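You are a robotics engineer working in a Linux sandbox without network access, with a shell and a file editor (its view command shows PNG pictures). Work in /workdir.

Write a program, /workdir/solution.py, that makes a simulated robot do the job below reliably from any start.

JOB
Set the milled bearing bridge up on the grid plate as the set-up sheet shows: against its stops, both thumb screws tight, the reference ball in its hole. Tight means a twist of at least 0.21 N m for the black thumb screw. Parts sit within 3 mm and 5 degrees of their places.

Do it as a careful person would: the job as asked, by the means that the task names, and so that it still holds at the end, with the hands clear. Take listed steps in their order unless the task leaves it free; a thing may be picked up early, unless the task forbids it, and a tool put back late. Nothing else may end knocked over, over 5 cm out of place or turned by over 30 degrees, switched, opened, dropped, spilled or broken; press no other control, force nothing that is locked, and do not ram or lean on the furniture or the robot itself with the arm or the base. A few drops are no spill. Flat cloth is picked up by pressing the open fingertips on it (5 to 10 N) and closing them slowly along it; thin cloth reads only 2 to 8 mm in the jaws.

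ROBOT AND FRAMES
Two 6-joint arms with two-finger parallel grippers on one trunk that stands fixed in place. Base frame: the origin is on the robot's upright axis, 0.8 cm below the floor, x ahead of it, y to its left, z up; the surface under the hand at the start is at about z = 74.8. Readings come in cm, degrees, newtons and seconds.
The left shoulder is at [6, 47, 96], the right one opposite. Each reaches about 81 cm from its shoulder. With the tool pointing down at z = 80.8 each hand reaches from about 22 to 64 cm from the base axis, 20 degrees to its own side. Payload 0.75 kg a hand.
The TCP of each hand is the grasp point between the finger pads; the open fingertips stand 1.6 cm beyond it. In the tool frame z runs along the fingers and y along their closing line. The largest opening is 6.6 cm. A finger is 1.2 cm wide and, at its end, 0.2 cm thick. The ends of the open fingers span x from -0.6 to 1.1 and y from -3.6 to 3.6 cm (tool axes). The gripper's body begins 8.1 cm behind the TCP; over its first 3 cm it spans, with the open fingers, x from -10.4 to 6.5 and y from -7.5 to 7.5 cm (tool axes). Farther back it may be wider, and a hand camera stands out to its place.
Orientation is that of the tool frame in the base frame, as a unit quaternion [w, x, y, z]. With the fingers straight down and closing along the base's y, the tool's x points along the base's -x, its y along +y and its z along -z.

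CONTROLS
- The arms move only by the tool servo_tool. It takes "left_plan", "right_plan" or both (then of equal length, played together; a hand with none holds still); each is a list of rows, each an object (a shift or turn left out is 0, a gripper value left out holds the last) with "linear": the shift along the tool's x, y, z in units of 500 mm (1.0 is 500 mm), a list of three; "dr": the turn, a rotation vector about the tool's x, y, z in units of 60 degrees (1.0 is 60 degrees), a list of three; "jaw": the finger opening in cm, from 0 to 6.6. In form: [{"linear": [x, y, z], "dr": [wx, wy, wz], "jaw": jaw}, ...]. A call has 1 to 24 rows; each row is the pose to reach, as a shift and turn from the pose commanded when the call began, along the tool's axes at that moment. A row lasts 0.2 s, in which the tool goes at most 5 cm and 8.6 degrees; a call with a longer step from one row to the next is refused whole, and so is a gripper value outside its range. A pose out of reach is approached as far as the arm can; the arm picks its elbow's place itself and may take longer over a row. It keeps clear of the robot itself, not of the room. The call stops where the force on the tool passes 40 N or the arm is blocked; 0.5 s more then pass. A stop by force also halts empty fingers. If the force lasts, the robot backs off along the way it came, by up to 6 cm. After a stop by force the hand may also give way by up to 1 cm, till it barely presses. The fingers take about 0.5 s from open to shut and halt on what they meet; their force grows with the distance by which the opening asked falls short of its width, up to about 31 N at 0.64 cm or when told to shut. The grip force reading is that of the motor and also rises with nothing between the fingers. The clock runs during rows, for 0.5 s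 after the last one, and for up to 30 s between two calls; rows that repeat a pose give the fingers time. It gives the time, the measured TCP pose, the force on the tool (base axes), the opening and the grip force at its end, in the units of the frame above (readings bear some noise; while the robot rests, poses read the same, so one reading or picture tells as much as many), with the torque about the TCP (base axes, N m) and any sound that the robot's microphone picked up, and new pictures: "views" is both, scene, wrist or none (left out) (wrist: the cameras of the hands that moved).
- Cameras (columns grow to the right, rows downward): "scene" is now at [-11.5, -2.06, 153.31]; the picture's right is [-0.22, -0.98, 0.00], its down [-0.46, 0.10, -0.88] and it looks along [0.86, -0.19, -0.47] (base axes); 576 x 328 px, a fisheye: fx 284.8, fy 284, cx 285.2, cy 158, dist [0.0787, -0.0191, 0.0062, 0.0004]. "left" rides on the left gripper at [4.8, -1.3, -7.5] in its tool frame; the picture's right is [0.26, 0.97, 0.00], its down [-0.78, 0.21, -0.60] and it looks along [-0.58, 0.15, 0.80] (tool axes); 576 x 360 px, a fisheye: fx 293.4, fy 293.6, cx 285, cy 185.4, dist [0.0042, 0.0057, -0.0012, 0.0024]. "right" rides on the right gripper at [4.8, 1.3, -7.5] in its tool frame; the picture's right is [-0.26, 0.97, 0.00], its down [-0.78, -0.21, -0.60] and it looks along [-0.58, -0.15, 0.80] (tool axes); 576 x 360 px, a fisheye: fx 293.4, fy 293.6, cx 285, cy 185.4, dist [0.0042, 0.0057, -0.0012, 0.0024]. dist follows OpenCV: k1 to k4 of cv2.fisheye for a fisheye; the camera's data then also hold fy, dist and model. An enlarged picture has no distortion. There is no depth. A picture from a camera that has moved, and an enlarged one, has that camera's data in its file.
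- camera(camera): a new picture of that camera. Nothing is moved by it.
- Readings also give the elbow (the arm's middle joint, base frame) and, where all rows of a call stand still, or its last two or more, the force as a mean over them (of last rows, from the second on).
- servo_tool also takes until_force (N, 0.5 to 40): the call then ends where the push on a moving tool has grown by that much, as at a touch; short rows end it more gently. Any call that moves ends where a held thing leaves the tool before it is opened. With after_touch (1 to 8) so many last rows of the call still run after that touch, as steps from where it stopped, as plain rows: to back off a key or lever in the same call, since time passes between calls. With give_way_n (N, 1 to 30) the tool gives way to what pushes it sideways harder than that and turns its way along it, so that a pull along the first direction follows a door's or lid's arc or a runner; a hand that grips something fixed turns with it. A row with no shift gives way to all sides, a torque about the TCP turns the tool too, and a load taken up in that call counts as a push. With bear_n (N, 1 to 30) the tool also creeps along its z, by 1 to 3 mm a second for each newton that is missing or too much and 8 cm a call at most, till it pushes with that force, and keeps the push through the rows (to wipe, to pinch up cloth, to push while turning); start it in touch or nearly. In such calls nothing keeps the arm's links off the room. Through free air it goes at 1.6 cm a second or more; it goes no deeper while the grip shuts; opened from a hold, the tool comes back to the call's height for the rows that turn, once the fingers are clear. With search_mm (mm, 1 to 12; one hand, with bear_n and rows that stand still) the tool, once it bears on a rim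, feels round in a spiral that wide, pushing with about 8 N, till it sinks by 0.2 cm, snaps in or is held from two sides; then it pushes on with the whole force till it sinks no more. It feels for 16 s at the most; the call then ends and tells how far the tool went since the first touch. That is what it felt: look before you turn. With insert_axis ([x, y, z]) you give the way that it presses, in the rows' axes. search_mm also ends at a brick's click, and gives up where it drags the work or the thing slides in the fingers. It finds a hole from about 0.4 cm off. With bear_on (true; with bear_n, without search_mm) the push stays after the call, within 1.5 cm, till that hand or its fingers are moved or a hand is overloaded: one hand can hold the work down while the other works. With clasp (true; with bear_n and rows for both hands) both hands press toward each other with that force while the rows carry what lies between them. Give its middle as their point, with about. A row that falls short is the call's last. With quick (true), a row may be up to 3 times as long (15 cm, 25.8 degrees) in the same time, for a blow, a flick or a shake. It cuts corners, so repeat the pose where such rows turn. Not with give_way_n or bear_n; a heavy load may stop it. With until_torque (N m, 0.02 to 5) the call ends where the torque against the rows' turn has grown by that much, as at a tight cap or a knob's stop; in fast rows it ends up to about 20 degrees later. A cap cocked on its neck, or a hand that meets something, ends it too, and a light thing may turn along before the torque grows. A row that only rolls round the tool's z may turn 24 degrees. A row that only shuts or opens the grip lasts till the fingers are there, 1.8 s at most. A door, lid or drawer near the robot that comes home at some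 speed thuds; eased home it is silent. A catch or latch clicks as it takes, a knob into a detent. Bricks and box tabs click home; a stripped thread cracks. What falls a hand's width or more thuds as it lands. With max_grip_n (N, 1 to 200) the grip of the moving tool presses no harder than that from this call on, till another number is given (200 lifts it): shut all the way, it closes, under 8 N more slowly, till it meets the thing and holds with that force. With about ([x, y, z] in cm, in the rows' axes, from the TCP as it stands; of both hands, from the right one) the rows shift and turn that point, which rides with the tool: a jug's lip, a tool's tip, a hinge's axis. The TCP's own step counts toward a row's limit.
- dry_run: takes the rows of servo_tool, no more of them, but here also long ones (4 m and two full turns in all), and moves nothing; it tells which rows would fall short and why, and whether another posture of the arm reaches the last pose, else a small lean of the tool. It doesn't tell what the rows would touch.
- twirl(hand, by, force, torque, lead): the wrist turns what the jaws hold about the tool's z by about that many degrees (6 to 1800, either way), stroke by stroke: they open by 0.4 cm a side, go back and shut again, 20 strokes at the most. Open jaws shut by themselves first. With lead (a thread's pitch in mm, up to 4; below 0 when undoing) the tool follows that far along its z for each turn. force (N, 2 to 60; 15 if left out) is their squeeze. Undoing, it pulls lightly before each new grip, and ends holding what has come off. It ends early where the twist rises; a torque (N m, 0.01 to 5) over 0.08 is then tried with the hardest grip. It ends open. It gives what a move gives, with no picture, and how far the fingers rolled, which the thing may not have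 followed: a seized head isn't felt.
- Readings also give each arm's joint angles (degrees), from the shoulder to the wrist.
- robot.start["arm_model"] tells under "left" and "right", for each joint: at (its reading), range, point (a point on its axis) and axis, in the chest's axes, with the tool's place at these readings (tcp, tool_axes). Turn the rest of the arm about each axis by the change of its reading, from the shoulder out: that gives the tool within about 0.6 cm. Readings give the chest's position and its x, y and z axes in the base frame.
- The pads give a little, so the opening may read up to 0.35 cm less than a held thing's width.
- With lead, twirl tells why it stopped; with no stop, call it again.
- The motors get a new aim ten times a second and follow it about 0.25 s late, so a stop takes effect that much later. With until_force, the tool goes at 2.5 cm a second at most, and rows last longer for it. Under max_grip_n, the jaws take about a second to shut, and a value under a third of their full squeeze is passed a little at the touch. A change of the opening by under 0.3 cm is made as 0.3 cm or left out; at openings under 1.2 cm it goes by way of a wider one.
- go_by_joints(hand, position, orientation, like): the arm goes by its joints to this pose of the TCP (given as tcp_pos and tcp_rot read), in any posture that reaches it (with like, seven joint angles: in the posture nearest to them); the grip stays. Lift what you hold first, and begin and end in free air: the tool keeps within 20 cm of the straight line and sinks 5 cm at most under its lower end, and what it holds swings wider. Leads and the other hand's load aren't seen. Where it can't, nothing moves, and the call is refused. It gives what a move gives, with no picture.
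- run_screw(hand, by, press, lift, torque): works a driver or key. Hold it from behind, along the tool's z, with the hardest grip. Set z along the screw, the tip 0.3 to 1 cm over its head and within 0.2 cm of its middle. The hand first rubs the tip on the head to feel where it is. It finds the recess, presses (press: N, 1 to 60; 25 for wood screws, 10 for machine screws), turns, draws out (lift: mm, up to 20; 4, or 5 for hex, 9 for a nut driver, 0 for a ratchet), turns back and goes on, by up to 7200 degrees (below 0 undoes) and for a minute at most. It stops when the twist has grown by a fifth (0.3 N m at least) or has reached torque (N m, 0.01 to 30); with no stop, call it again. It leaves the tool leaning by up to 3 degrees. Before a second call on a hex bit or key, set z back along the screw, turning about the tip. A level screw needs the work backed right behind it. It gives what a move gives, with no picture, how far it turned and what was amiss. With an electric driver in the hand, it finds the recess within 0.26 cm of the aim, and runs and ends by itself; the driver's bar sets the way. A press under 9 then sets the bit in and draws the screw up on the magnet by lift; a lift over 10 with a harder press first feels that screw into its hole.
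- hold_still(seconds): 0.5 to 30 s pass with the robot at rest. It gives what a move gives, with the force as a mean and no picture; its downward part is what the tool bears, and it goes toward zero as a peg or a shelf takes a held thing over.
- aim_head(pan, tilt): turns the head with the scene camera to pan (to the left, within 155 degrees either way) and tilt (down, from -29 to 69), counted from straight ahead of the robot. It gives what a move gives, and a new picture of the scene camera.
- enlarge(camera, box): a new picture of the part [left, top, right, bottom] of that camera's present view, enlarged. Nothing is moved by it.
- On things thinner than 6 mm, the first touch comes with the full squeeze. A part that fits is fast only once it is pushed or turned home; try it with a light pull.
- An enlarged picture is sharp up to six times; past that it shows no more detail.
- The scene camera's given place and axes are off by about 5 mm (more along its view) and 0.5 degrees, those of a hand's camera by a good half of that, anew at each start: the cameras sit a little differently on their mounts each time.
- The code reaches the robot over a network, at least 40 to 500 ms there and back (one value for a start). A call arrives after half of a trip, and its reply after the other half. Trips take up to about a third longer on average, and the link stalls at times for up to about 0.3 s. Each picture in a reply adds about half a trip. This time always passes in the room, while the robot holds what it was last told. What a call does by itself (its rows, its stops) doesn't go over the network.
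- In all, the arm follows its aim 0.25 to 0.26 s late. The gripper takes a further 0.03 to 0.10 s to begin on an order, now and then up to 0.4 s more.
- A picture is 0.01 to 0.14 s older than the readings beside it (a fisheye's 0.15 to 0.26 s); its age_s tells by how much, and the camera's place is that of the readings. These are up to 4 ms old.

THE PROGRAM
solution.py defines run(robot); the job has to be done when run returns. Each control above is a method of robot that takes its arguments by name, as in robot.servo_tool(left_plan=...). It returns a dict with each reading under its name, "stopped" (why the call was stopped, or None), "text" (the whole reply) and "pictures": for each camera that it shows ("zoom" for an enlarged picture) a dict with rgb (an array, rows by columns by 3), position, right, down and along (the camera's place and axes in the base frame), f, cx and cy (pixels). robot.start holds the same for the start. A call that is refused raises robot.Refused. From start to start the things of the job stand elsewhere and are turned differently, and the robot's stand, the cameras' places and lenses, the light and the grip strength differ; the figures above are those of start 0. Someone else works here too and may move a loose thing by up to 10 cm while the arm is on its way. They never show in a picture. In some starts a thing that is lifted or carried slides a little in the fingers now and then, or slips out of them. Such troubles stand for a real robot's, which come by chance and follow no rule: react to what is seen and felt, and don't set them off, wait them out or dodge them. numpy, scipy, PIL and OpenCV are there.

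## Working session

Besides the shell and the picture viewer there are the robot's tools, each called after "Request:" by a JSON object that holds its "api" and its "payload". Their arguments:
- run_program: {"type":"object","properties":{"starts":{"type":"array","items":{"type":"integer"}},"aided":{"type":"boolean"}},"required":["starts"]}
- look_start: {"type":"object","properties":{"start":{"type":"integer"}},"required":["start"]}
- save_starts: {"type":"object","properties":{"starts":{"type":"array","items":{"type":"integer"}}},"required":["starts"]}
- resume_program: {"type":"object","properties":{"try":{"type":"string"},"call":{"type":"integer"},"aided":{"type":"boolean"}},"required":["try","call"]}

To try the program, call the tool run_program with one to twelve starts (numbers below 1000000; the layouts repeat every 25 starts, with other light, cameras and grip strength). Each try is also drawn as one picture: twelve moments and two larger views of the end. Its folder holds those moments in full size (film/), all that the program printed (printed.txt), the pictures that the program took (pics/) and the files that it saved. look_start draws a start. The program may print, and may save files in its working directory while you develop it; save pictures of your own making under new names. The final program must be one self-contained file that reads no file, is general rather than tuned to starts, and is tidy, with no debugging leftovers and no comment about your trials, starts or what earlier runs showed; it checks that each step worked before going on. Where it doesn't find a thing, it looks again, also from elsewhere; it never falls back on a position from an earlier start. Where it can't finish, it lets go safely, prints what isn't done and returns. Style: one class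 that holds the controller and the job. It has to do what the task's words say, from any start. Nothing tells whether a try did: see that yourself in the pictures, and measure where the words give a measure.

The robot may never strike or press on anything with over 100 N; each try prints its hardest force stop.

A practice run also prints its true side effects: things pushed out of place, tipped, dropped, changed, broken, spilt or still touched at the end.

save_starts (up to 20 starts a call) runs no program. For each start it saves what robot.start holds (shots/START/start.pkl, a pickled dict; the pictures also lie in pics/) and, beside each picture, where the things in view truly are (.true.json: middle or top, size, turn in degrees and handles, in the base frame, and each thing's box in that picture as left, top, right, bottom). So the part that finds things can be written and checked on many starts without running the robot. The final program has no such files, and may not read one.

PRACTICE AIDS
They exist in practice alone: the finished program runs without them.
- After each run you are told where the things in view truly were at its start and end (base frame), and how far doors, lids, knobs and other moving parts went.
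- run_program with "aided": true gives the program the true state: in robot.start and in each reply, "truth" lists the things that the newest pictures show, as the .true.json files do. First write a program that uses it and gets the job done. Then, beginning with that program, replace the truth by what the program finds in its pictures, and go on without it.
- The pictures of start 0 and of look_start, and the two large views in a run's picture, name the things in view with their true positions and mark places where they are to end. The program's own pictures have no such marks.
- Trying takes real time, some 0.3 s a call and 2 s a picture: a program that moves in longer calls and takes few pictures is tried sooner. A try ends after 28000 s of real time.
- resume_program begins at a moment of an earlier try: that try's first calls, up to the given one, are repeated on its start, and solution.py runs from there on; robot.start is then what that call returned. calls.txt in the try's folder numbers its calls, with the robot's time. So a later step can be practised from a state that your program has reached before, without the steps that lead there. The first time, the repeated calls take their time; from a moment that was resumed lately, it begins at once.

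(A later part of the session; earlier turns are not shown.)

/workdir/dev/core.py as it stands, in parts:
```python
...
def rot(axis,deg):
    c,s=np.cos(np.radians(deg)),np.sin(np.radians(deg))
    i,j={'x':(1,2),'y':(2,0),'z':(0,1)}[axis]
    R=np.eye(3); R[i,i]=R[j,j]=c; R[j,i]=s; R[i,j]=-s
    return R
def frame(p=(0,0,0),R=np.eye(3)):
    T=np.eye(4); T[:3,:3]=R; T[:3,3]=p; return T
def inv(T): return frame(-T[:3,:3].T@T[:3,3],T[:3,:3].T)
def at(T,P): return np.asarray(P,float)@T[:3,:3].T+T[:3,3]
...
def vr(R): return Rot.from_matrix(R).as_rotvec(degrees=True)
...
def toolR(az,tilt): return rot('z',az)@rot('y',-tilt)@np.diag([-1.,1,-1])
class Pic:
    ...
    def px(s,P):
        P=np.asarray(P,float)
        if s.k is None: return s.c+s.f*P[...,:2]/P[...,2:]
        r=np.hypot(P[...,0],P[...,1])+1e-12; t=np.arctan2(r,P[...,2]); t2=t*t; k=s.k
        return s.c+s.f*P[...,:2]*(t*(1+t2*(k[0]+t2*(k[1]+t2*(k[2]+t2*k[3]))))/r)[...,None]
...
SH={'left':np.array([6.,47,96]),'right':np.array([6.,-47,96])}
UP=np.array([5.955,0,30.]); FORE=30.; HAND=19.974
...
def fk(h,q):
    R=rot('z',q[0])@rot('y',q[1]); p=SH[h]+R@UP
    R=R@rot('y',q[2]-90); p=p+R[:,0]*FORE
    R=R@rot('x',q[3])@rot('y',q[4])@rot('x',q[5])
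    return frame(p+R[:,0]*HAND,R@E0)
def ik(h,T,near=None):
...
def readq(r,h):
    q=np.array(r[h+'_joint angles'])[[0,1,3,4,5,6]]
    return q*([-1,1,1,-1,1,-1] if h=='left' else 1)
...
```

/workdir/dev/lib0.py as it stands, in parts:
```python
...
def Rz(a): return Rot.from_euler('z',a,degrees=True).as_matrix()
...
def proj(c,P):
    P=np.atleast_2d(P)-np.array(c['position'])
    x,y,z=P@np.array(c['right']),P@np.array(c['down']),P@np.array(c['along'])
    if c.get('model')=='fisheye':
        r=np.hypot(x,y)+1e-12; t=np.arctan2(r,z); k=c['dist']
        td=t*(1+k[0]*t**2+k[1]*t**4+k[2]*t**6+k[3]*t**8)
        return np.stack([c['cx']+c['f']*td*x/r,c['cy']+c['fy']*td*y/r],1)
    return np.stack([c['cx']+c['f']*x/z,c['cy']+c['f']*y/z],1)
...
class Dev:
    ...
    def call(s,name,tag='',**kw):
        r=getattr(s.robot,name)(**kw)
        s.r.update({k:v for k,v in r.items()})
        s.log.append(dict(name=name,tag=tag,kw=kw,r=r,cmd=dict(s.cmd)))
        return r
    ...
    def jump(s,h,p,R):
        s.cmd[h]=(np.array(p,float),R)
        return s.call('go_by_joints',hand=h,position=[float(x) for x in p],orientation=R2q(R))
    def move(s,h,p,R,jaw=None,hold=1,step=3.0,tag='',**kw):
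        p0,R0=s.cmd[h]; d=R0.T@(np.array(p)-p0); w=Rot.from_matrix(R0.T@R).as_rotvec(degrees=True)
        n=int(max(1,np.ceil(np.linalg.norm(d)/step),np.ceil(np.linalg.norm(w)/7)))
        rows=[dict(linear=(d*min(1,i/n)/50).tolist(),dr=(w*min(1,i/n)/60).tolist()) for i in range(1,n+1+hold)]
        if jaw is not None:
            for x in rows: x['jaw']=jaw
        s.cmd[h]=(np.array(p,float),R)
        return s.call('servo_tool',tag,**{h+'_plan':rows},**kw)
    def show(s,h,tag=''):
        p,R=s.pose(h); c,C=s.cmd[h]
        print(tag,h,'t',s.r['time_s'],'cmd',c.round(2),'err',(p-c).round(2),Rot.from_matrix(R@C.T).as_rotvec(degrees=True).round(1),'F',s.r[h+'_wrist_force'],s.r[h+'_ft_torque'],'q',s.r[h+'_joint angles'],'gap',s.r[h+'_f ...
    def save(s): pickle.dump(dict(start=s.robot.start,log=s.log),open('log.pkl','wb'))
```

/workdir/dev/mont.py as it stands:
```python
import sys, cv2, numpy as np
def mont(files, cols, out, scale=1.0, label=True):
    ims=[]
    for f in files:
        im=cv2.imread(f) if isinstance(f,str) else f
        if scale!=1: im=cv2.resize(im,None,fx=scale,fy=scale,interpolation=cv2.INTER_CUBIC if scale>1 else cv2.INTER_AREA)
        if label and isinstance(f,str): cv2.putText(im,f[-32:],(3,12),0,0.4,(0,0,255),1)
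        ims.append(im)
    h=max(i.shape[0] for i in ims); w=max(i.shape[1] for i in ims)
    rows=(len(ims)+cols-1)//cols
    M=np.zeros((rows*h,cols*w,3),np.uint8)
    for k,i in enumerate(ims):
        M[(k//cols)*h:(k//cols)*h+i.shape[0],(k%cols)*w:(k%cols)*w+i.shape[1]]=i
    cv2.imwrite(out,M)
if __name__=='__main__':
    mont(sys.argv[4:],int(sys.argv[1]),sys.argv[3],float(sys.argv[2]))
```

```bash
cd /workdir && cat dev/lib0.py dev/core.py > solution.py; cat >> solution.py <<'E'
def run(robot):
    d=Dev(robot)
    try:
        d.jump('left',[25,45,105],toolR(0,0))
        d.jump('right',[25,-47,105],toolR(0,0))
        r=d.call('aim_head',pan=-15,tilt=47); cam=r['pictures']['scene']
        off=np.array([-1.15,-.46,1.03,2.7,-.55,1.9])
        mid=np.array([42,-14,100.]); v=mid-cam['position']; v/=np.linalg.norm(v)
        z=np.cross([0,0,1],v); z/=np.linalg.norm(z)
        for k,y in enumerate((v*-1,np.cross(z,v),)):
            x=np.cross(y,z); R=np.array([x,y,z]).T
            T=fk('right',ik('right',frame(mid+z*7,R))-off)
            print(ik('right',T))
            d.jump('right',T[:3,3]+[0,0,1.2],T[:3,:3]); d.show('right')
            u,w=proj(cam,mid)[0]
            for jaw in (6.6,2.0):
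                d.move('right',*d.cmd['right'],jaw=jaw,hold=4)
                d.call('enlarge',camera='scene',box=[int(u-50),int(w-50),int(u+50),int(w+50)])
            u,w=proj(cam,mid+5*z)[0]
            d.call('enlarge',camera='scene',box=[int(u-25),int(w-25),int(u+25),int(w+25)])
        h='right'
        d.jump(h,[55,-8,85],toolR(40,35)); d.show(h)
        for i in range(10):
            d.move(h,d.cmd[h][0]+Rz(40)@np.array([0,.02,0]),d.cmd[h][1],hold=0); d.show(h,'step')
        for i in range(10):
            d.move(h,d.cmd[h][0]+Rz(40)@np.array([0,.04,0]),d.cmd[h][1],hold=0); d.show(h,'step')
        for i in range(3):
            d.call('hold_still',seconds=1); d.show(h,'hold')
        for i in range(10):
            d.move(h,d.cmd[h][0]+Rz(40)@np.array([0,0,-.1]),d.cmd[h][1],hold=0); d.show(h,'step')
        for i in range(3):
            d.call('hold_still',seconds=3); d.show(h,'hold')
        d.move(h,d.cmd[h][0]+Rz(40)@np.array([0,0,4]),d.cmd[h][1],hold=0); d.show(h,'step')
        for i in range(3):
            d.call('hold_still',seconds=.5); d.show(h,'hold')
        d.call('hold_still',seconds=10); d.show(h,'hold')
        d.move(h,d.cmd[h][0]+Rz(40)@np.array([0,-6,0]),d.cmd[h][1],hold=0); d.show(h,'step')
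        for i in range(3):
            d.call('hold_still',seconds=.5); d.show(h,'hold')
        print(d.call('camera',camera='right').keys())
    finally: d.save()
E
```

```text
(no output)
```

Request:
{"api": "run_program", "payload": {"starts": [1]}}

```text
start 1: the program ran to its end; ended at 98 s after 62 calls; force stops 0; side effects: none; picture: runs/007_start1/film.png
truly, at the start (base frame, cm): blue support middle [49.4, 29.9, 75.6], turned -83.0 degrees; red stop pin middle [49.9, 25.8, 76.6], turned -83.0 degrees; blue support middle [50.5, 21.6, 75.6], turned -83.0 degrees; red stop pin middle [54.2, 30.5, 76.6], turned -83.0 degrees; blue support middle [54.7, 26.4, 75.6], turned -83.0 degrees; red stop pin middle [55.2, 22.2, 76.6], turned -83.0 degrees; reference ball middle [55.7, 18.0, 77.6], turned -83.0 degrees; milled bearing bridge middle [47.7, -35.0, 75.0], turned -89.0 degrees; yellow clamp middle [60.3, -26.6, 76.7], turned -83.0 degrees; yellow clamp middle [65.6, -25.9, 76.7], turned -83.0 degrees; black thumb screw middle [61.7, -37.8, 77.5], turned -83.0 degrees; black thumb screw middle [67.0, -37.2, 77.5], turned -83.0 degrees; set-up sheet middle [76.9, 23.3, 86.6], turned -83.0 degrees
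truly, at the end (base frame, cm): blue support middle [49.4, 29.9, 75.6], turned -83.0 degrees; red stop pin middle [49.9, 25.8, 76.6], turned -83.0 degrees; blue support middle [50.5, 21.6, 75.6], turned -83.0 degrees; red stop pin middle [54.2, 30.5, 76.6], turned -83.0 degrees; blue support middle [54.7, 26.4, 75.6], turned -83.0 degrees; red stop pin middle [55.2, 22.2, 76.6], turned -83.0 degrees; reference ball middle [55.7, 18.0, 77.6], turned -83.0 degrees; milled bearing bridge middle [47.7, -35.0, 75.0], turned -89.0 degrees; yellow clamp middle [60.3, -26.6, 76.7], turned -83.0 degrees; yellow clamp middle [65.6, -25.9, 76.7], turned -83.0 degrees; black thumb screw middle [61.7, -37.8, 77.5], turned -83.0 degrees; leaflet middle [84.5, -24.0, 86.6], turned -73.0 degrees; set-up sheet middle [76.9, 23.3, 86.6], turned -83.0 degrees
0, 75.6, 1.4, 27.9, -2.0] gap 1.98 0.1 None
step right t 64.5 cmd [54.61 -7.54 84.  ] err [-0.14 -0.21 -0.66] [-0.4  0.7 -0.2] F [0.6, 0.4, 5.4] [-0.19, 0.23, 0.01] q [38.8, 42.6, 0.0, 75.6, 1.4, 27.6, -2.0] gap 1.98 0.0 None
hold right t 68.3 cmd [54.61 -7.54 84.  ] err [-0.14 -0.21 -0.66] [-0.4  0.7 -0.2] F [-0.1, 0.4, 4.1] [-0.15, 0.24, 0.01] q [38.8, 42.6, 0.0, 75.6, 1.4, 27.6, -2.0] gap 1.98 0.1 None
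hold right t 72.1 cmd [54.61 -7.54 84.  ] err [-0.14 -0.21 -0.66] [-0.4  0.7 -0.2] F [0.2, 0.7, 4.1] [-0.17, 0.24, 0.01] q [38.8, 42.6, 0.0, 75.6, 1.4, 27.6, -2.0] gap 1.98 0.1 None
hold right t 75.9 cmd [54.61 -7.54 84.  ] err [-0.14 -0.21 -0.66] [-0.4  0.7 -0.2] F [0.1, -0.4, 5.0] [-0.21, 0.26, -0.02] q [38.8, 42.6, 0.0, 75.6, 1.4, 27.6, -2.0] gap 1.98 0.1 None
step right t 77.2 cmd [54.61 -7.54 88.  ] err [-0.54 -0.46 -3.22] [-1.7  2.4 -0. ] F [1.5, 1.8, -7.9] [0.22, -0.18, -0.05] q [38.8, 41.2, 0.0, 74.4, 1.4, 32.4, -2.1] gap 1.98 0.0 None
hold right t 78.5 cmd [54.61 -7.54 88.  ] err [-0.56 -0.47 -3.23] [-1.8  2.5 -0. ] F [1.3, 1.5, -7.8] [0.26, -0.21, -0.04] q [38.8, 41.2, 0.0, 74.4, 1.4, 32.5, -2.1] gap 1.98 0.0 None
hold right t 79.9 cmd [54.61 -7.54 88.  ] err [-0.56 -0.47 -3.23] [-1.8  2.5 -0. ] F [0.8, -0.1, -8.0] [0.25, -0.22, -0.02] q [38.8, 41.2, 0.0, 74.4, 1.4, 32.5, -2.1] gap 1.98 0.0 None
hold right t 81.2 cmd [54.61 -7.54 88.  ] err [-0.56 -0.47 -3.23] [-1.8  2.5 -0. ] F [1.9, 1.5, -8.0] [0.27, -0.21, -0.03] q [38.8, 41.2, 0.0, 74.4, 1.4, 32.5, -2.1] gap 1.98 0.0 None
hold right t 92.0 cmd [54.61 -7.54 88.  ] err [-0.56 -0.47 -3.22] [-1.7  2.4 -0. ] F [0.9, 0.7, -8.6] [0.29, -0.2, -0.05] q [38.8, 41.2, 0.0, 74.4, 1.4, 32.5, -2.1] gap 1.98 0.1 None
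step right t 93.4 cmd [ 58.47 -12.14  88.  ] err [-0.71 -0.79 -2.92] [-1.5  2.2 -0.2] F [-1.3, 0.0, -6.5] [0.07, -0.34, 0.02] q [31.9, 41.1, 0.0, 73.9, 8.0, 33.2, -13.2] gap 1.98 0.1 None
hold right t 94.7 cmd [ 58.47 -12.14  88.  ] err [-0.72 -0.77 -2.92] [-1.5  2.2 -0.2] F [-1.4, -0.4, -6.1] [0.06, -0.34, 0.04] q [31.9, 41.1, 0.0, 73.9, 8.1, 33.2, -13.3] gap 1.98 0.1 None
hold right t 96.0 cmd [ 58.47 -12.14  88.  ] err [-0.72 -0.77 -2.92] [-1.5  2.2 -0.2] F [0.1, -0.5, -7.1] [0.05, -0.32, 0.0] q [31.9, 41.1, 0.0, 73.9, 8.1, 33.2, -13.3] gap 1.98 0.0 None
hold right t 97.3 cmd [ 58.47 -12.14  88.  ] err [-0.72 -0.77 -2.92] [-1.5  2.2 -0.2] F [-1.1, -0.7, -6.5] [0.06, -0.35, 0.02] q [31.9, 41.1, 0.0, 73.9, 8.1, 33.2, -13.3] gap 1.98 0.0 None
dict_keys(['stopped', 'text', 'taken', 'pictures'])
```

```bash
cd /workdir && cat > dev/an3.py <<'E'
from core import *
import sys
from mont import mont
D=pickle.load(open('runs/007_start1/log.pkl','rb'))
off=np.array([-1.15,-.46,1.03,2.7,-.55,1.9])
ims=[];k=0
for e in D['log']:
    h='right'
    if 'right_tcp_pos' in e['r']:
        q=readq(e['r'],h)
        if k>=6: print(e['name'][:5],e['r']['time_s'],e['cmd'][h][0],e['r']['right_tcp_pos'],q)
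    if e['name']=='enlarge':
        pic=Pic(e['r']['pictures']['zoom']); T=inv(pic.T)@fk(h,q+off)
        ax=0 if k<3 else 1
        S,z0,a0=(30,-22,-13) if k%3<2 else (65,-9,-6)
        zz,aa=np.meshgrid(np.arange(780)/S+z0,np.arange(780)/S+a0)
        P=np.zeros(zz.shape+(3,)); P[...,2]=zz; P[...,ax]=aa
        uv=pic.px(at(T,P)).astype(np.float32)
        im=cv2.remap((255*(pic.rgb[...,::-1]/255.)**0.5).astype(np.uint8),uv[...,0],uv[...,1],cv2.INTER_CUBIC)
        st=2 if S==30 else 1
        for a in range(-22,14,st):
            for b in range(-22,14,st):
                cv2.circle(im,(int((a-z0)*S),int((b-a0)*S)),3 if a==0 or b==0 else 1,(0,0,255),-1)
        ims.append(im); k+=1
        print(inv(T)[:3,3])
mont([ims[i] for i in (1,2,3,5)],2,'/tmp/m1.png')
E
python3 dev/an3.py; tail -1 runs/007_start1/printed.txt
```

```text
[ 1.23 74.83 -7.51]
[ 1.62 74.91 -7.57]
[ 1.62 74.91 -7.57]
[-74.93   0.79  -7.6 ]
[-74.93   0.79  -7.6 ]
[-74.93   0.79  -7.6 ]
go_by 27.7 [55. -8. 85.] [54.58, -8.5, 83.94] [38.  41.6 76.1  2.8 28.8 -3.8]
servo 28.7 [54.99 -7.98 85.  ] [54.7, -8.46, 84.03] [38.  41.6 75.9  2.3 28.8 -3.4]
servo 29.8 [54.97 -7.97 85.  ] [54.7, -8.46, 84.03] [38.  41.6 75.9  2.3 28.8 -3.4]
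servo 30.9 [54.96 -7.95 85.  ] [54.63, -8.38, 84.01] [38.1 41.6 75.9  2.2 28.8 -3.2]
servo 31.9 [54.95 -7.94 85.  ] [54.63, -8.38, 84.01] [38.1 41.6 75.9  2.2 28.8 -3.2]
servo 33.0 [54.94 -7.92 85.  ] [54.6, -8.34, 84.01] [38.2 41.6 75.9  2.1 28.8 -3.1]
servo 34.0 [54.92 -7.91 85.  ] [54.55, -8.33, 84.02] [38.2 41.6 75.9  2.1 28.8 -3. ]
servo 35.1 [54.91 -7.89 85.  ] [54.54, -8.32, 84.02] [38.2 41.6 75.9  2.1 28.8 -3. ]
servo 36.1 [54.9  -7.88 85.  ] [54.51, -8.28, 84.02] [38.3 41.6 75.9  2.  28.8 -2.9]
servo 37.2 [54.88 -7.86 85.  ] [54.51, -8.28, 84.02] [38.3 41.6 75.9  2.  28.8 -2.9]
servo 38.2 [54.87 -7.85 85.  ] [54.51, -8.28, 84.02] [38.3 41.6 75.9  2.  28.8 -2.9]
servo 39.3 [54.85 -7.82 85.  ] [54.56, -8.21, 84.09] [38.3 41.6 75.8  1.9 28.8 -2.8]
servo 40.3 [54.82 -7.79 85.  ] [54.56, -8.21, 84.1] [38.3 41.6 75.8  1.9 28.8 -2.8]
servo 41.4 [54.79 -7.75 85.  ] [54.52, -8.16, 84.09] [38.4 41.6 75.8  1.9 28.8 -2.8]
servo 42.5 [54.77 -7.72 85.  ] [54.52, -8.16, 84.09] [38.4 41.6 75.8  1.9 28.8 -2.8]
servo 43.5 [54.74 -7.69 85.  ] [54.45, -8.06, 84.08] [38.5 41.6 75.8  1.7 28.8 -2.5]
servo 44.5 [54.72 -7.66 85.  ] [54.44, -8.01, 84.08] [38.6 41.7 75.6  1.6 28.9 -2.4]
servo 45.5 [54.69 -7.63 85.  ] [54.4, -7.96, 84.08] [38.7 41.7 75.6  1.5 28.9 -2.2]
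servo 46.6 [54.67 -7.6  85.  ] [54.4, -7.96, 84.09] [38.7 41.7 75.6  1.5 28.9 -2.2]
servo 47.6 [54.64 -7.57 85.  ] [54.4, -7.96, 84.09] [38.7 41.7 75.6  1.5 28.9 -2.2]
servo 48.6 [54.61 -7.54 85.  ] [54.4, -7.96, 84.09] [38.7 41.7 75.6  1.5 28.9 -2.2]
hold_ 50.4 [54.61 -7.54 85.  ] [54.4, -7.96, 84.09] [38.7 41.7 75.6  1.5 28.9 -2.2]
hold_ 52.3 [54.61 -7.54 85.  ] [54.4, -7.96, 84.09] [38.7 41.7 75.6  1.5 28.9 -2.2]
hold_ 54.1 [54.61 -7.54 85.  ] [54.4, -7.96, 84.09] [38.7 41.7 75.6  1.5 28.9 -2.2]
servo 55.2 [54.61 -7.54 84.9 ] [54.4, -7.96, 84.09] [38.7 41.7 75.6  1.5 28.9 -2.2]
servo 56.2 [54.61 -7.54 84.8 ] [54.41, -7.95, 84.11] [38.7 41.7 75.6  1.5 28.8 -2.2]
servo 57.3 [54.61 -7.54 84.7 ] [54.47, -7.9, 84.02] [38.7 41.9 75.6  1.5 28.5 -2.2]
servo 58.3 [54.61 -7.54 84.6 ] [54.46, -7.89, 83.84] [38.7 42.  75.6  1.5 28.4 -2.2]
servo 59.4 [54.61 -7.54 84.5 ] [54.38, -7.81, 83.87] [38.8 42.  75.6  1.4 28.4 -2. ]
servo 60.4 [54.61 -7.54 84.4 ] [54.38, -7.81, 83.84] [38.8 42.  75.6  1.4 28.4 -2. ]
servo 61.4 [54.61 -7.54 84.3 ] [54.42, -7.8, 83.81] [38.8 42.1 75.6  1.4 28.2 -2. ]
servo 62.4 [54.61 -7.54 84.2 ] [54.43, -7.78, 83.68] [38.8 42.2 75.6  1.4 28.1 -2. ]
servo 63.4 [54.61 -7.54 84.1 ] [54.46, -7.77, 83.56] [38.8 42.4 75.6  1.4 27.9 -2. ]
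servo 64.5 [54.61 -7.54 84.  ] [54.47, -7.75, 83.34] [38.8 42.6 75.6  1.4 27.6 -2. ]
hold_ 68.3 [54.61 -7.54 84.  ] [54.47, -7.75, 83.34] [38.8 42.6 75.6  1.4 27.6 -2. ]
hold_ 72.1 [54.61 -7.54 84.  ] [54.47, -7.75, 83.34] [38.8 42.6 75.6  1.4 27.6 -2. ]
hold_ 75.9 [54.61 -7.54 84.  ] [54.47, -7.75, 83.34] [38.8 42.6 75.6  1.4 27.6 -2. ]
servo 77.2 [54.61 -7.54 88.  ] [54.07, -8.0, 84.78] [38.8 41.2 74.4  1.4 32.4 -2.1]
hold_ 78.5 [54.61 -7.54 88.  ] [54.05, -8.01, 84.77] [38.8 41.2 74.4  1.4 32.5 -2.1]
hold_ 79.9 [54.61 -7.54 88.  ] [54.05, -8.01, 84.77] [38.8 41.2 74.4  1.4 32.5 -2.1]
hold_ 81.2 [54.61 -7.54 88.  ] [54.05, -8.01, 84.77] [38.8 41.2 74.4  1.4 32.5 -2.1]
hold_ 92.0 [54.61 -7.54 88.  ] [54.05, -8.01, 84.78] [38.8 41.2 74.4  1.4 32.5 -2.1]
servo 93.4 [ 58.47 -12.14  88.  ] [57.76, -12.93, 85.08] [ 31.9  41.1  73.9   8.   33.2 -13.2]
hold_ 94.7 [ 58.47 -12.14  88.  ] [57.75, -12.91, 85.08] [ 31.9  41.1  73.9   8.1  33.2 -13.3]
hold_ 96.0 [ 58.47 -12.14  88.  ] [57.75, -12.91, 85.08] [ 31.9  41.1  73.9   8.1  33.2 -13.3]
hold_ 97.3 [ 58.47 -12.14  88.  ] [57.75, -12.91, 85.08] [ 31.9  41.1  73.9   8.1  33.2 -13.3]
dict_keys(['stopped', 'text', 'taken', 'pictures'])
```

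View /tmp/m1.png

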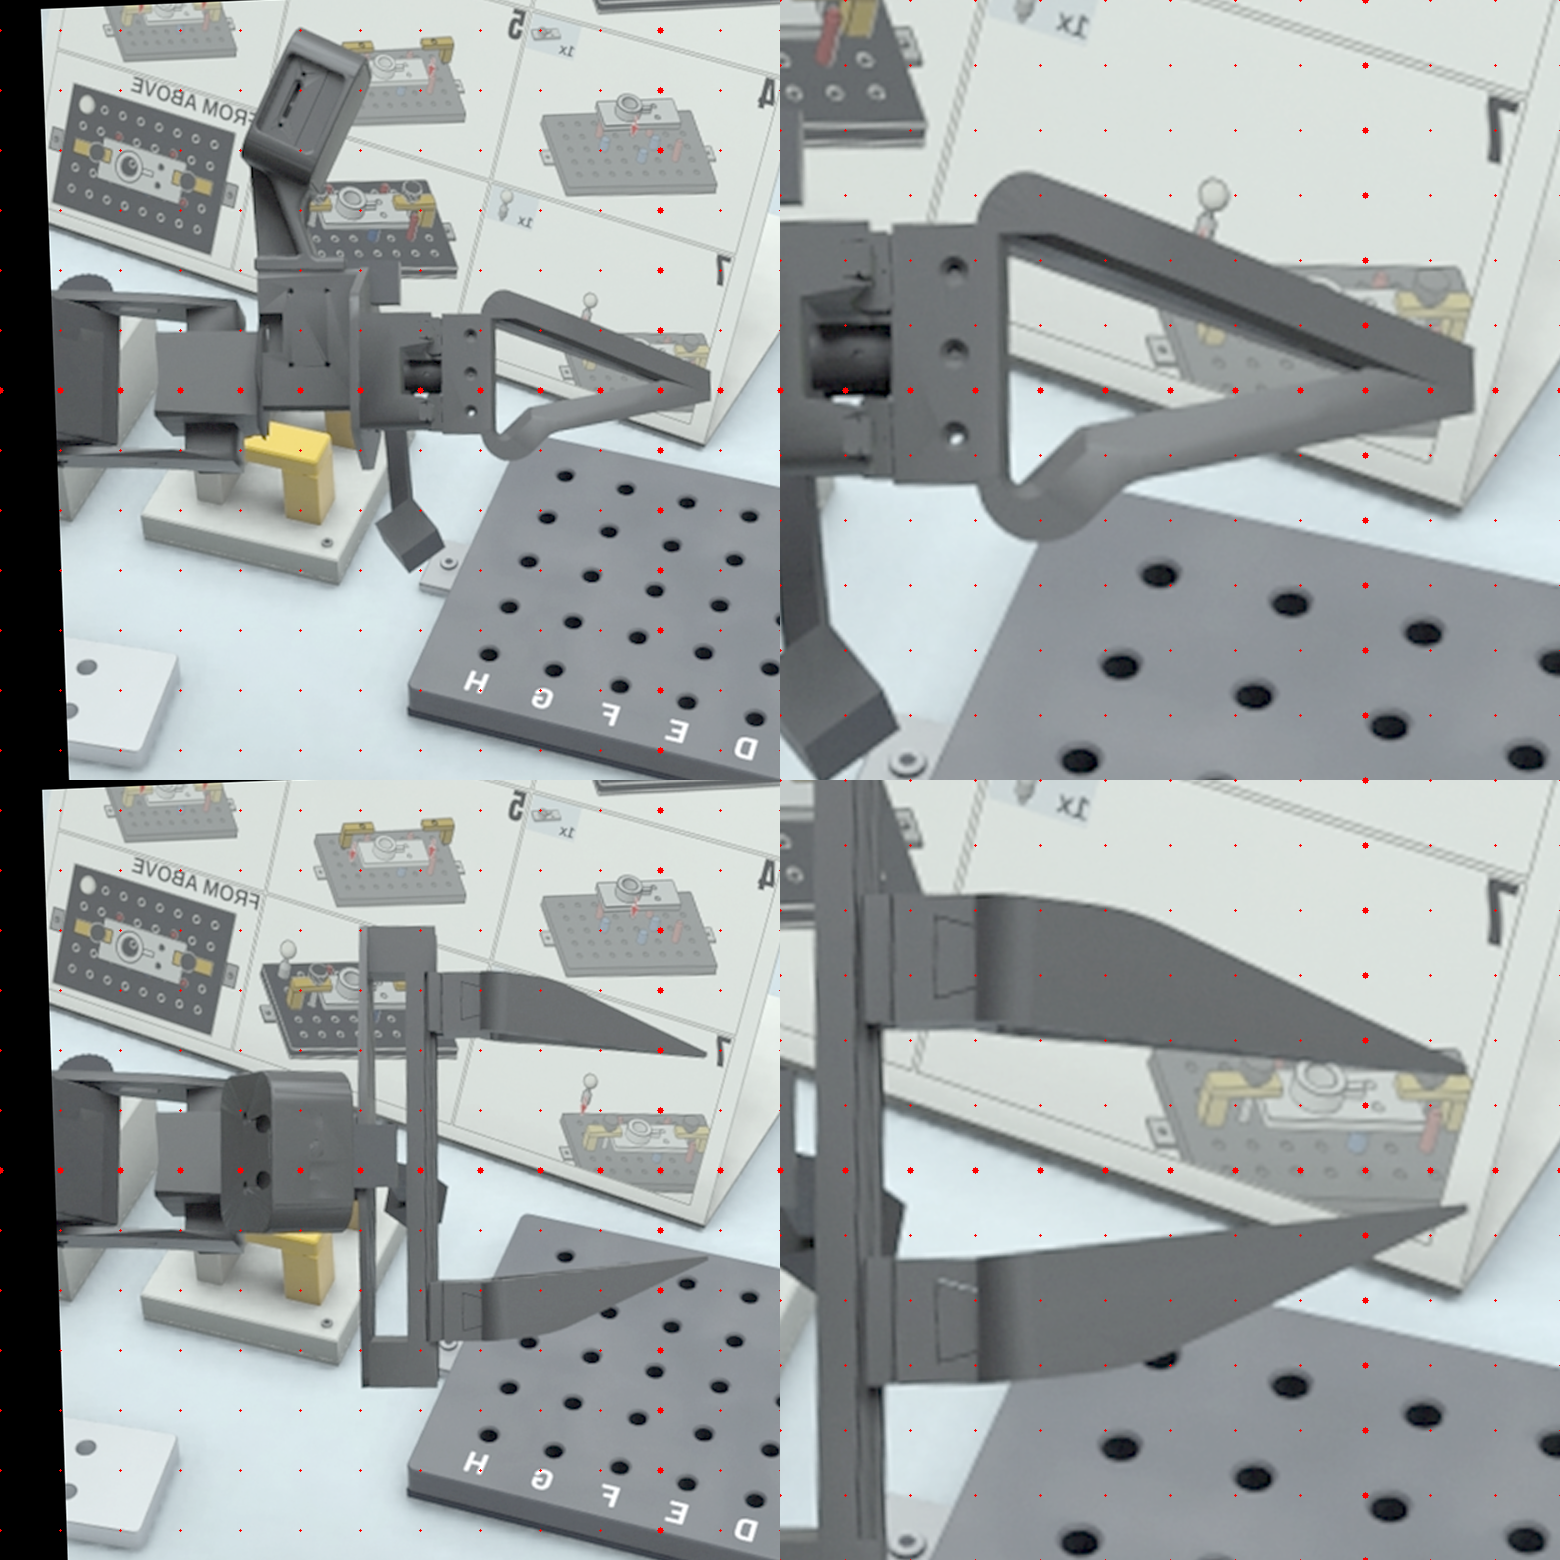

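```bash
cd /workdir && cat dev/lib0.py dev/core.py > solution.py; cat >> solution.py <<'E'
def run(robot):
    d=Dev(robot); rng=np.random.default_rng(0); out=[]
    c={}
    for h,s in (('left',1),('right',-1)):
        d.jump(h,[35,s*47,105],toolR(0,20)); c[h]=ik(h,frame(*d.cmd[h]))
    def go(Q):
        kw={}
        for h in Q:
            T0=inv(fk(h,c[h])); rows=[]
            for q in Q[h]:
                T=T0@fk(h,q); rows.append(dict(linear=(T[:3,3]/50).tolist(),dr=(vr(T[:3,:3])/60).tolist()))
            kw[h+'_plan']=rows; c[h]=Q[h][-1]
        return robot.servo_tool(**kw)
    for k in range(14):
        tgt={}
        for h,s in (('left',1),('right',-1)):
            while True:
                r=rng.uniform(28,74); az=s*rng.uniform(50,70); tilt=rng.uniform(0,50)
                T=frame(SH[h]+[r*np.cos(np.radians(az)),r*np.sin(np.radians(az)),rng.uniform(-8,-3)],toolR(az+rng.uniform(-40,40),tilt))
                q=ik(h,T)
                if q is not None and q[1]<64 and q[2]>32 and 15<q[4]<100: break
            tgt[h]=q
        go({h:[c[h]+(tgt[h]-c[h])*t for t in np.linspace(0,1,25)[1:]] for h in c})
        for rep in range(2):
            sg={h:rng.choice([-1,1],6) for h in c}
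            for sign in (1,-1):
                amp=np.array([1,2.2,1.6,1.5,1.5,1.5]); n=(8,3)[rep]
                r=go({h:[c[h]+(tgt[h]+sign*sg[h]*amp-c[h])*(1-(1-t)**2) for t in np.linspace(0,1,n+1)[1:]] for h in c})
                for h in c: out.append((h,rep,c[h],readq(r,h),sign*sg[h],r[h+'_wrist_force'],r['stopped']))
    pickle.dump(out,open('fric.pkl','wb'))
E
```

```text
(no output)
```

Request:
{"api": "run_program", "payload": {"starts": [1,2,4,9], "aided": true}}

```text
start 1: the program ran to its end; ended at 192 s after 72 calls; force stops 0; side effects: none; picture: runs/008_start1/film.png
truly, at the start (base frame, cm): blue support middle [49.4, 29.9, 75.6], turned -83.0 degrees; red stop pin middle [49.9, 25.8, 76.6], turned -83.0 degrees; blue support middle [50.5, 21.6, 75.6], turned -83.0 degrees; red stop pin middle [54.2, 30.5, 76.6], turned -83.0 degrees; blue support middle [54.7, 26.4, 75.6], turned -83.0 degrees; red stop pin middle [55.2, 22.2, 76.6], turned -83.0 degrees; reference ball middle [55.7, 18.0, 77.6], turned -83.0 degrees; milled bearing bridge middle [47.7, -35.0, 75.0], turned -89.0 degrees; yellow clamp middle [60.3, -26.6, 76.7], turned -83.0 degrees; yellow clamp middle [65.6, -25.9, 76.7], turned -83.0 degrees; black thumb screw middle [61.7, -37.8, 77.5], turned -83.0 degrees; black thumb screw middle [67.0, -37.2, 77.5], turned -83.0 degrees; set-up sheet middle [76.9, 23.3, 86.6], turned -83.0 degrees
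truly, at the end (base frame, cm): blue support middle [49.4, 29.9, 75.6], turned -83.0 degrees; red stop pin middle [49.9, 25.8, 76.6], turned -83.0 degrees; blue support middle [50.5, 21.6, 75.6], turned -83.0 degrees; red stop pin middle [54.2, 30.5, 76.6], turned -83.0 degrees; blue support middle [54.7, 26.4, 75.6], turned -83.0 degrees; red stop pin middle [55.2, 22.2, 76.6], turned -83.0 degrees; reference ball middle [55.7, 18.0, 77.6], turned -83.0 degrees; milled bearing bridge middle [47.7, -35.0, 75.0], turned -89.0 degrees; yellow clamp middle [60.3, -26.6, 76.7], turned -83.0 degrees; yellow clamp middle [65.6, -25.9, 76.7], turned -83.0 degrees; black thumb screw middle [61.7, -37.8, 77.5], turned -83.0 degrees; black thumb screw middle [67.0, -37.2, 77.5], turned -83.0 degrees

start 2: the program ran to its end; ended at 187 s after 72 calls; force stops 0; side effects: none; picture: runs/008_start2/film.png
truly, at the start (base frame, cm): blue support middle [49.4, 29.2, 76.6], turned -82.0 degrees; red stop pin middle [50.0, 25.1, 77.6], turned -82.0 degrees; blue support middle [50.5, 20.9, 76.6], turned -82.0 degrees; red stop pin middle [54.2, 29.9, 77.6], turned -82.0 degrees; blue support middle [54.7, 25.7, 76.6], turned -82.0 degrees; reference ball middle [55.8, 17.4, 78.6], turned -82.0 degrees; milled bearing bridge middle [45.4, -33.7, 76.0], turned -49.0 degrees; yellow clamp middle [60.7, -27.2, 77.7], turned -82.0 degrees; yellow clamp middle [66.0, -26.5, 77.7], turned -82.0 degrees; black thumb screw middle [62.2, -38.5, 78.5], turned -82.0 degrees; black thumb screw middle [67.5, -37.8, 78.5], turned -82.0 degrees; set-up sheet middle [79.9, 23.7, 87.6], turned -68.0 degrees
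truly, at the end (base frame, cm): blue support middle [49.4, 29.2, 76.6], turned -82.0 degrees; red stop pin middle [50.0, 25.1, 77.6], turned -82.0 degrees; blue support middle [50.5, 20.9, 76.6], turned -82.0 degrees; red stop pin middle [54.2, 29.9, 77.6], turned -82.0 degrees; blue support middle [54.7, 25.7, 76.6], turned -82.0 degrees; reference ball middle [55.8, 17.4, 78.6], turned -82.0 degrees; milled bearing bridge middle [45.4, -33.7, 76.0], turned -49.0 degrees; yellow clamp middle [60.7, -27.2, 77.7], turned -82.0 degrees; yellow clamp middle [66.0, -26.5, 77.7], turned -82.0 degrees; black thumb screw middle [62.2, -38.5, 78.5], turned -82.0 degrees; black thumb screw middle [67.5, -37.8, 78.5], turned -82.0 degrees

start 4: the program ran to its end; ended at 173 s after 72 calls; force stops 0; side effects: none; picture: runs/008_start4/film.png
truly, at the start (base frame, cm): blue support middle [51.4, 31.0, 76.1], turned -83.0 degrees; red stop pin middle [52.0, 26.8, 77.0], turned -83.0 degrees; blue support middle [52.5, 22.7, 76.1], turned -83.0 degrees; red stop pin middle [56.2, 31.6, 77.0], turned -83.0 degrees; blue support middle [56.7, 27.5, 76.1], turned -83.0 degrees; red stop pin middle [57.3, 23.3, 77.0], turned -83.0 degrees; reference ball middle [57.8, 19.1, 78.0], turned -83.0 degrees; milled bearing bridge middle [41.0, -24.8, 75.4], turned -68.0 degrees; yellow clamp middle [62.6, -25.5, 77.1], turned -83.0 degrees; yellow clamp middle [67.9, -24.8, 77.1], turned -83.0 degrees; black thumb screw middle [64.0, -36.7, 77.9], turned -83.0 degrees; black thumb screw middle [69.4, -36.0, 77.9], turned -83.0 degrees
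truly, at the end (base frame, cm): blue support middle [51.4, 31.0, 76.1], turned -83.0 degrees; red stop pin middle [52.0, 26.8, 77.0], turned -83.0 degrees; blue support middle [52.5, 22.7, 76.1], turned -83.0 degrees; red stop pin middle [56.2, 31.6, 77.0], turned -83.0 degrees; blue support middle [56.7, 27.5, 76.1], turned -83.0 degrees; red stop pin middle [57.3, 23.3, 77.0], turned -83.0 degrees; reference ball middle [57.8, 19.1, 78.0], turned -83.0 degrees; milled bearing bridge middle [41.0, -24.8, 75.4], turned -68.0 degrees; yellow clamp middle [62.6, -25.5, 77.1], turned -83.0 degrees; yellow clamp middle [67.9, -24.8, 77.1], turned -83.0 degrees; black thumb screw middle [64.0, -36.7, 77.9], turned -83.0 degrees; black thumb screw middle [69.4, -36.0, 77.9], turned -83.0 degrees

start 9: the program ran to its end; ended at 197 s after 72 calls; force stops 0; side effects: none; picture: runs/008_start9/film.png
truly, at the start (base frame, cm): blue support middle [56.3, 29.2, 76.4], turned -89.0 degrees; red stop pin middle [56.4, 25.0, 77.3], turned -89.0 degrees; blue support middle [56.4, 20.8, 76.4], turned -89.0 degrees; red stop pin middle [61.1, 29.3, 77.3], turned -89.0 degrees; blue support middle [61.2, 25.1, 76.4], turned -89.0 degrees; red stop pin middle [61.2, 20.9, 77.3], turned -89.0 degrees; reference ball middle [61.3, 16.7, 78.4], turned -89.0 degrees; milled bearing bridge middle [47.3, -34.5, 75.7], turned -92.0 degrees; yellow clamp middle [60.9, -28.2, 77.5], turned -89.0 degrees; yellow clamp middle [66.3, -28.1, 77.5], turned -89.0 degrees; black thumb screw middle [61.1, -39.5, 78.3], turned -89.0 degrees; black thumb screw middle [66.5, -39.4, 78.3], turned -89.0 degrees
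truly, at the end (base frame, cm): blue support middle [56.3, 29.2, 76.4], turned -89.0 degrees; red stop pin middle [56.4, 25.0, 77.3], turned -89.0 degrees; blue support middle [56.4, 20.8, 76.4], turned -89.0 degrees; red stop pin middle [61.1, 29.3, 77.3], turned -89.0 degrees; blue support middle [61.2, 25.1, 76.4], turned -89.0 degrees; red stop pin middle [61.2, 20.9, 77.3], turned -89.0 degrees; reference ball middle [61.3, 16.7, 78.4], turned -89.0 degrees; milled bearing bridge middle [47.3, -34.5, 75.7], turned -92.0 degrees; yellow clamp middle [60.9, -28.2, 77.5], turned -89.0 degrees; yellow clamp middle [66.3, -28.1, 77.5], turned -89.0 degrees; black thumb screw middle [61.1, -39.5, 78.3], turned -89.0 degrees; black thumb screw middle [66.5, -39.4, 78.3], turned -89.0 degrees
```

```bash
cd /workdir && cat >> dev/core.py <<'E'
def grav(q):
    def E(q):
        R=rot('y',q[1]); e=0.79*(R@[2.07,0,22.6])[2]; p=R@UP
        R=R@rot('y',q[2]-90); e+=0.737*(p+R[:,0]*18.8)[2]; p=p+R[:,0]*30
        R=R@rot('x',q[3])@rot('y',q[4])@rot('x',q[5]); e+=0.962*(p+R@[10.4,0,1.7])[2]
        return e*0.0981
    return -np.array([(E(q+d)-E(q-d))/np.radians(.2) for d in np.eye(6)*.1])
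E
cat > dev/an4.py <<'E'
from core import *
for s in (1,2,4,9):
    D=pickle.load(open(f'runs/008_start{s}/fric.pkl','rb'))
    for h in ('left','right'):
      for rep in (0,1):
        X=[d for d in D if d[0]==h and d[1]==rep]
        e=np.array([d[3]-d[2] for d in X]); sg=np.array([d[4] for d in X]); g=np.array([grav(d[3]) for d in X])
        o=''
        for j in range(6):
            A=np.c_[g[:,j],-sg[:,j]] if j else -sg[:,:1]
            if j in (1,2,4): A=np.c_[A,-sg[:,j]*abs(g[:,j])]
            x=np.linalg.lstsq(A,e[:,j],rcond=None)[0]
            o+=' | '+' '.join('%.3f'%v for v in x)+' (%.2f)'%np.std(A@x-e[:,j])
        print(s,h[0],rep,o)
D=pickle.load(open(f'runs/008_start1/fric.pkl','rb'))
for d in sorted([d for d in D if d[0]=='right' and d[1]==0],key=lambda d:(d[4][1],d[3][1])): print(d[3],d[4],d[3]-d[2],grav(d[3])[1:])
E
python3 dev/an4.py
```

```text
1 l 0  | 0.143 (0.10) | 0.141 0.214 0.072 (0.11) | 0.102 1.610 -0.302 (0.22) | 0.456 0.088 (0.40) | 0.194 0.234 -0.205 (0.22) | -8.505 0.071 (0.41)
1 l 1  | 0.100 (0.10) | 0.131 0.327 0.058 (0.18) | 0.116 0.954 -0.131 (0.37) | 0.657 0.124 (0.28) | 0.319 0.115 0.038 (0.25) | 8.861 0.169 (0.32)
1 r 0  | 0.121 (0.10) | 0.138 0.238 0.079 (0.16) | 0.090 1.032 -0.165 (0.31) | 1.025 0.161 (0.28) | 0.239 0.155 0.281 (0.22) | -6.679 -0.005 (0.34)
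1 r 1  | 0.154 (0.16) | 0.131 0.342 0.054 (0.16) | 0.123 0.328 0.022 (0.21) | 0.923 0.169 (0.21) | 0.529 0.173 0.016 (0.22) | 27.031 0.141 (0.30)
2 l 0  | 0.093 (0.11) | 0.132 0.173 0.076 (0.12) | 0.127 1.398 -0.266 (0.27) | 0.103 0.185 (0.39) | 0.136 0.329 -0.425 (0.24) | -7.592 0.130 (0.33)
2 l 1  | 0.104 (0.10) | 0.133 0.253 0.070 (0.15) | 0.122 0.837 -0.111 (0.22) | -0.110 0.169 (0.40) | 0.107 0.185 -0.035 (0.17) | 10.447 0.105 (0.47)
2 r 0  | 0.132 (0.09) | 0.132 0.274 0.069 (0.11) | 0.097 1.088 -0.174 (0.15) | 0.881 0.187 (0.25) | 0.240 0.269 -0.203 (0.18) | 8.638 0.224 (0.28)
2 r 1  | 0.114 (0.11) | 0.134 0.211 0.064 (0.16) | 0.124 0.555 -0.020 (0.19) | 0.949 0.112 (0.19) | 0.309 0.175 -0.039 (0.24) | 12.830 0.123 (0.31)
4 l 0  | 0.107 (0.08) | 0.134 0.167 0.077 (0.11) | 0.116 1.515 -0.302 (0.23) | 0.653 0.094 (0.47) | -0.029 0.034 0.342 (0.19) | -13.517 0.196 (0.42)
4 l 1  | 0.068 (0.11) | 0.135 0.300 0.059 (0.13) | 0.086 0.729 -0.090 (0.27) | 0.481 0.119 (0.25) | 0.217 0.245 -0.265 (0.21) | 19.658 0.119 (0.33)
4 r 0  | 0.150 (0.11) | 0.135 0.158 0.087 (0.11) | 0.104 0.431 -0.015 (0.17) | 0.643 0.120 (0.23) | 0.127 -0.010 0.705 (0.16) | 0.557 0.116 (0.25)
4 r 1  | 0.118 (0.13) | 0.127 0.101 0.077 (0.12) | 0.129 0.537 -0.057 (0.21) | 0.998 0.144 (0.21) | 0.256 0.191 0.181 (0.24) | 0.304 0.079 (0.27)
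9 l 0  | 0.125 (0.08) | 0.139 0.129 0.087 (0.12) | 0.111 1.399 -0.251 (0.20) | 0.166 0.073 (0.22) | 0.244 -0.015 0.520 (0.21) | -0.950 0.101 (0.24)
9 l 1  | 0.104 (0.08) | 0.135 0.192 0.075 (0.14) | 0.100 1.451 -0.265 (0.19) | 0.621 0.135 (0.18) | 0.254 0.025 0.437 (0.18) | 24.626 0.125 (0.25)
9 r 0  | 0.164 (0.07) | 0.138 0.151 0.080 (0.09) | 0.095 0.999 -0.159 (0.21) | 0.792 0.155 (0.30) | 0.436 0.209 0.096 (0.14) | 6.660 0.062 (0.33)
9 r 1  | 0.132 (0.08) | 0.137 0.194 0.066 (0.11) | 0.111 0.787 -0.096 (0.15) | 0.919 0.088 (0.17) | 0.266 0.131 0.084 (0.22) | 15.026 0.147 (0.30)
[-49.2 -14.5 141.5 -31.   20.6  41.7] [ 1 -1  1 -1 -1 -1] [-0.33  0.95  0.11  1.11  0.09 -1.19] [ 3.45  4.03  0.17  0.52 -0.  ]
[ -77.1  -10.4  144.6   68.    34.6 -108. ] [ 1 -1 -1 -1 -1  1] [-0.04  0.87  0.64 -0.81  0.15  0.65] [ 3.42  3.51 -0.44 -0.21 -0.01]
[-64.1  -9.7 135.3  29.8  30.3 -59.5] [ 1 -1 -1 -1 -1 -1] [ 0.03  0.98  0.68 -0.58  0.46  0.57] [ 3.95  3.96 -0.27  0.38 -0.01]
[-55.4  -9.6 130.8  -0.4  57.2  21.4] [ 1 -1  1  1  1  1] [ 0.    1.22 -0.22 -0.35  0.21  0.07] [3.77 3.76 0.05 0.18 0.  ]
[-44.4  -9.2 137.5 -32.4  37.5  72.3] [ 1 -1  1 -1 -1  1] [-0.27  1.06 -0.12  0.9   0.35 -0.67] [3.74 3.68 0.34 0.19 0.  ]
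[-63.5   9.1 103.3  -0.9  55.2  11.2] [-1 -1 -1  1 -1 -1] [-0.03  1.59  0.65  0.03  0.41 -0.24] [6.45 4.24 0.04 0.36 0.  ]
[-40.    9.8 113.8 -40.5  35.   67.3] [ 1 -1  1  1  1 -1] [-0.17  1.39  0.07  0.13 -0.27 -0.08] [ 6.31  4.03  0.37  0.25 -0.  ]
[-49.4  12.1 110.1  -6.4  34.2   9.3] [ 1 -1  1 -1 -1 -1] [-0.22  1.71 -0.17  0.27  0.48 -0.2 ] [ 6.63  4.09  0.06  0.53 -0.  ]
[-37.5  22.5 104.1 -67.   40.1 101.3] [ 1 -1  1 -1 -1  1] [-0.08  1.89 -0.16  0.49  0.34 -0.38] [ 7.53  3.88  0.53 -0.16  0.  ]
[-68.1  27.   80.6  -0.8  70.7 -11. ] [ 1 -1  1 -1 -1 -1] [-0.34  2.31 -0.44  0.36  0.54 -0.11] [ 8.27  4.18 -0.02  0.19 -0.  ]
[-53.   30.1  76.1  -8.1  56.6  27.1] [ 1 -1  1  1 -1 -1] [-0.14  2.21 -0.29 -0.04  0.52 -0.02] [8.84 4.46 0.17 0.42 0.  ]
[-55.8  40.5  57.1  -8.7  70.6  26.8] [-1 -1  1 -1  1 -1] [-0.    2.04  0.4   0.57 -0.48  0.01] [ 9.76  4.5   0.2   0.34 -0.01]
[-55.7  43.6  67.1  29.   30.7 -45.7] [-1 -1 -1 -1 -1 -1] [ 0.01  2.57  0.47  0.07  0.5  -0.35] [10.15  4.66 -0.28  0.59 -0.01]
[-69.   51.4  33.4  -1.9  89.6  10.9] [-1 -1 -1 -1 -1  1] [ 0.09  2.55 -0.35  0.15  0.71 -0.22] [10.42  4.43  0.06  0.25 -0.  ]
[-50.8 -11.2 139.1 -29.1  23.5  45.8] [-1  1 -1  1  1  1] [ 0.07 -0.15  0.91  0.01 -0.01 -0.09] [3.75 3.93 0.19 0.47 0.  ]
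[ -78.8   -7.1  147.3   71.3   36.9 -111.4] [-1  1  1  1  1 -1] [ 0.26 -0.23  0.14 -0.51 -0.55  0.25] [ 3.42  3.11 -0.42 -0.33  0.01]
[-66.1  -6.3 137.9  33.2  32.9 -57. ] [-1  1  1  1  1  1] [ 0.03 -0.02  0.08 -0.18  0.06  0.07] [ 3.98  3.58 -0.27  0.24  0.01]
[-57.4  -6.3 128.5  -2.9  54.4  18.3] [-1  1 -1 -1 -1 -1] [ 0.    0.12  0.68  0.15  0.41 -0.03] [ 4.16  3.76  0.07  0.21 -0.  ]
[-46.1  -5.9 135.1 -29.8  40.1  69.5] [-1  1 -1  1  1 -1] [ 0.03 -0.04  0.68  0.5  -0.05 -0.47] [ 4.03  3.58  0.33  0.16 -0.01]
[-61.6  12.3 105.6  -3.8  57.9  14.5] [ 1  1  1 -1  1  1] [-0.13  0.39 -0.25  0.13  0.11  0.06] [ 6.5   3.93  0.08  0.23 -0.01]
[-41.7  13.  111.5 -43.1  32.3  70.3] [-1  1 -1 -1 -1  1] [ 0.13  0.19  0.97  0.53  0.03 -0.08] [6.66 4.02 0.36 0.25 0.  ]
[-51.2  15.  108.1  -3.7  36.4  12.3] [-1  1 -1  1  1  1] [-0.02  0.21  1.03 -0.03 -0.32 -0.2 ] [6.86 4.   0.05 0.49 0.  ]
[-39.2  25.2 102.  -64.5  42.6  98.9] [-1  1 -1  1  1 -1] [ 0.22  0.19  0.94 -0.01 -0.16  0.22] [ 7.73  3.81  0.55 -0.17 -0.01]
[-69.6  29.4  78.9   1.4  72.8  -8.1] [-1  1 -1  1  1  1] [ 0.16  0.31  1.06 -0.44 -0.36 -0.21] [ 8.44  4.12 -0.04  0.14  0.  ]
[-54.7  32.6  74.2 -10.9  58.8  30. ] [-1  1 -1 -1  1  1] [ 0.16  0.31  1.01  0.16 -0.28 -0.12] [ 9.01  4.4   0.21  0.37 -0.01]
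[-54.   42.9  54.4  -6.5  67.9  29.4] [ 1  1 -1  1 -1  1] [-0.2   0.04  0.9  -0.23 -0.18 -0.39] [9.98 4.54 0.17 0.38 0.  ]
[-53.9  45.6  70.4  31.9  33.  -42.7] [1 1 1 1 1 1] [-0.19  0.17  0.57 -0.03 -0.2  -0.35] [10.06  4.43 -0.29  0.49  0.01]
[-67.3  54.   37.1   0.9  92.    8.2] [ 1  1  1  1  1 -1] [-0.21  0.75  0.15 -0.05  0.11  0.08] [10.43  4.3   0.01  0.11  0.  ]
```

```bash
cd /workdir && cat dev/lib0.py dev/core.py > solution.py; cat >> solution.py <<'E'
def run(robot):
    d=Dev(robot)
    h='right'
    for az,r,z,tilt in ((0,22,100,-20),(-45,20,98,-30),(-90,22,98,-35),(-90,25,90,-50),(45,20,98,-30),(70,35,105,0)):
        try:
            d.jump(h,SH[h]*[1,1,0]+[r*np.cos(np.radians(az)),r*np.sin(np.radians(az)),z],toolR(az,tilt))
            t=d.call('camera',camera=h)['truth']
            print(az,[x for x in t if 'bridge' in x['name']])
        except robot.Refused as e: print(az,e)
    r=d.call('aim_head',pan=-55,tilt=45)
    d.call('enlarge',camera='scene',box=[185,60,385,260])
E
```

```text
(no output)
```

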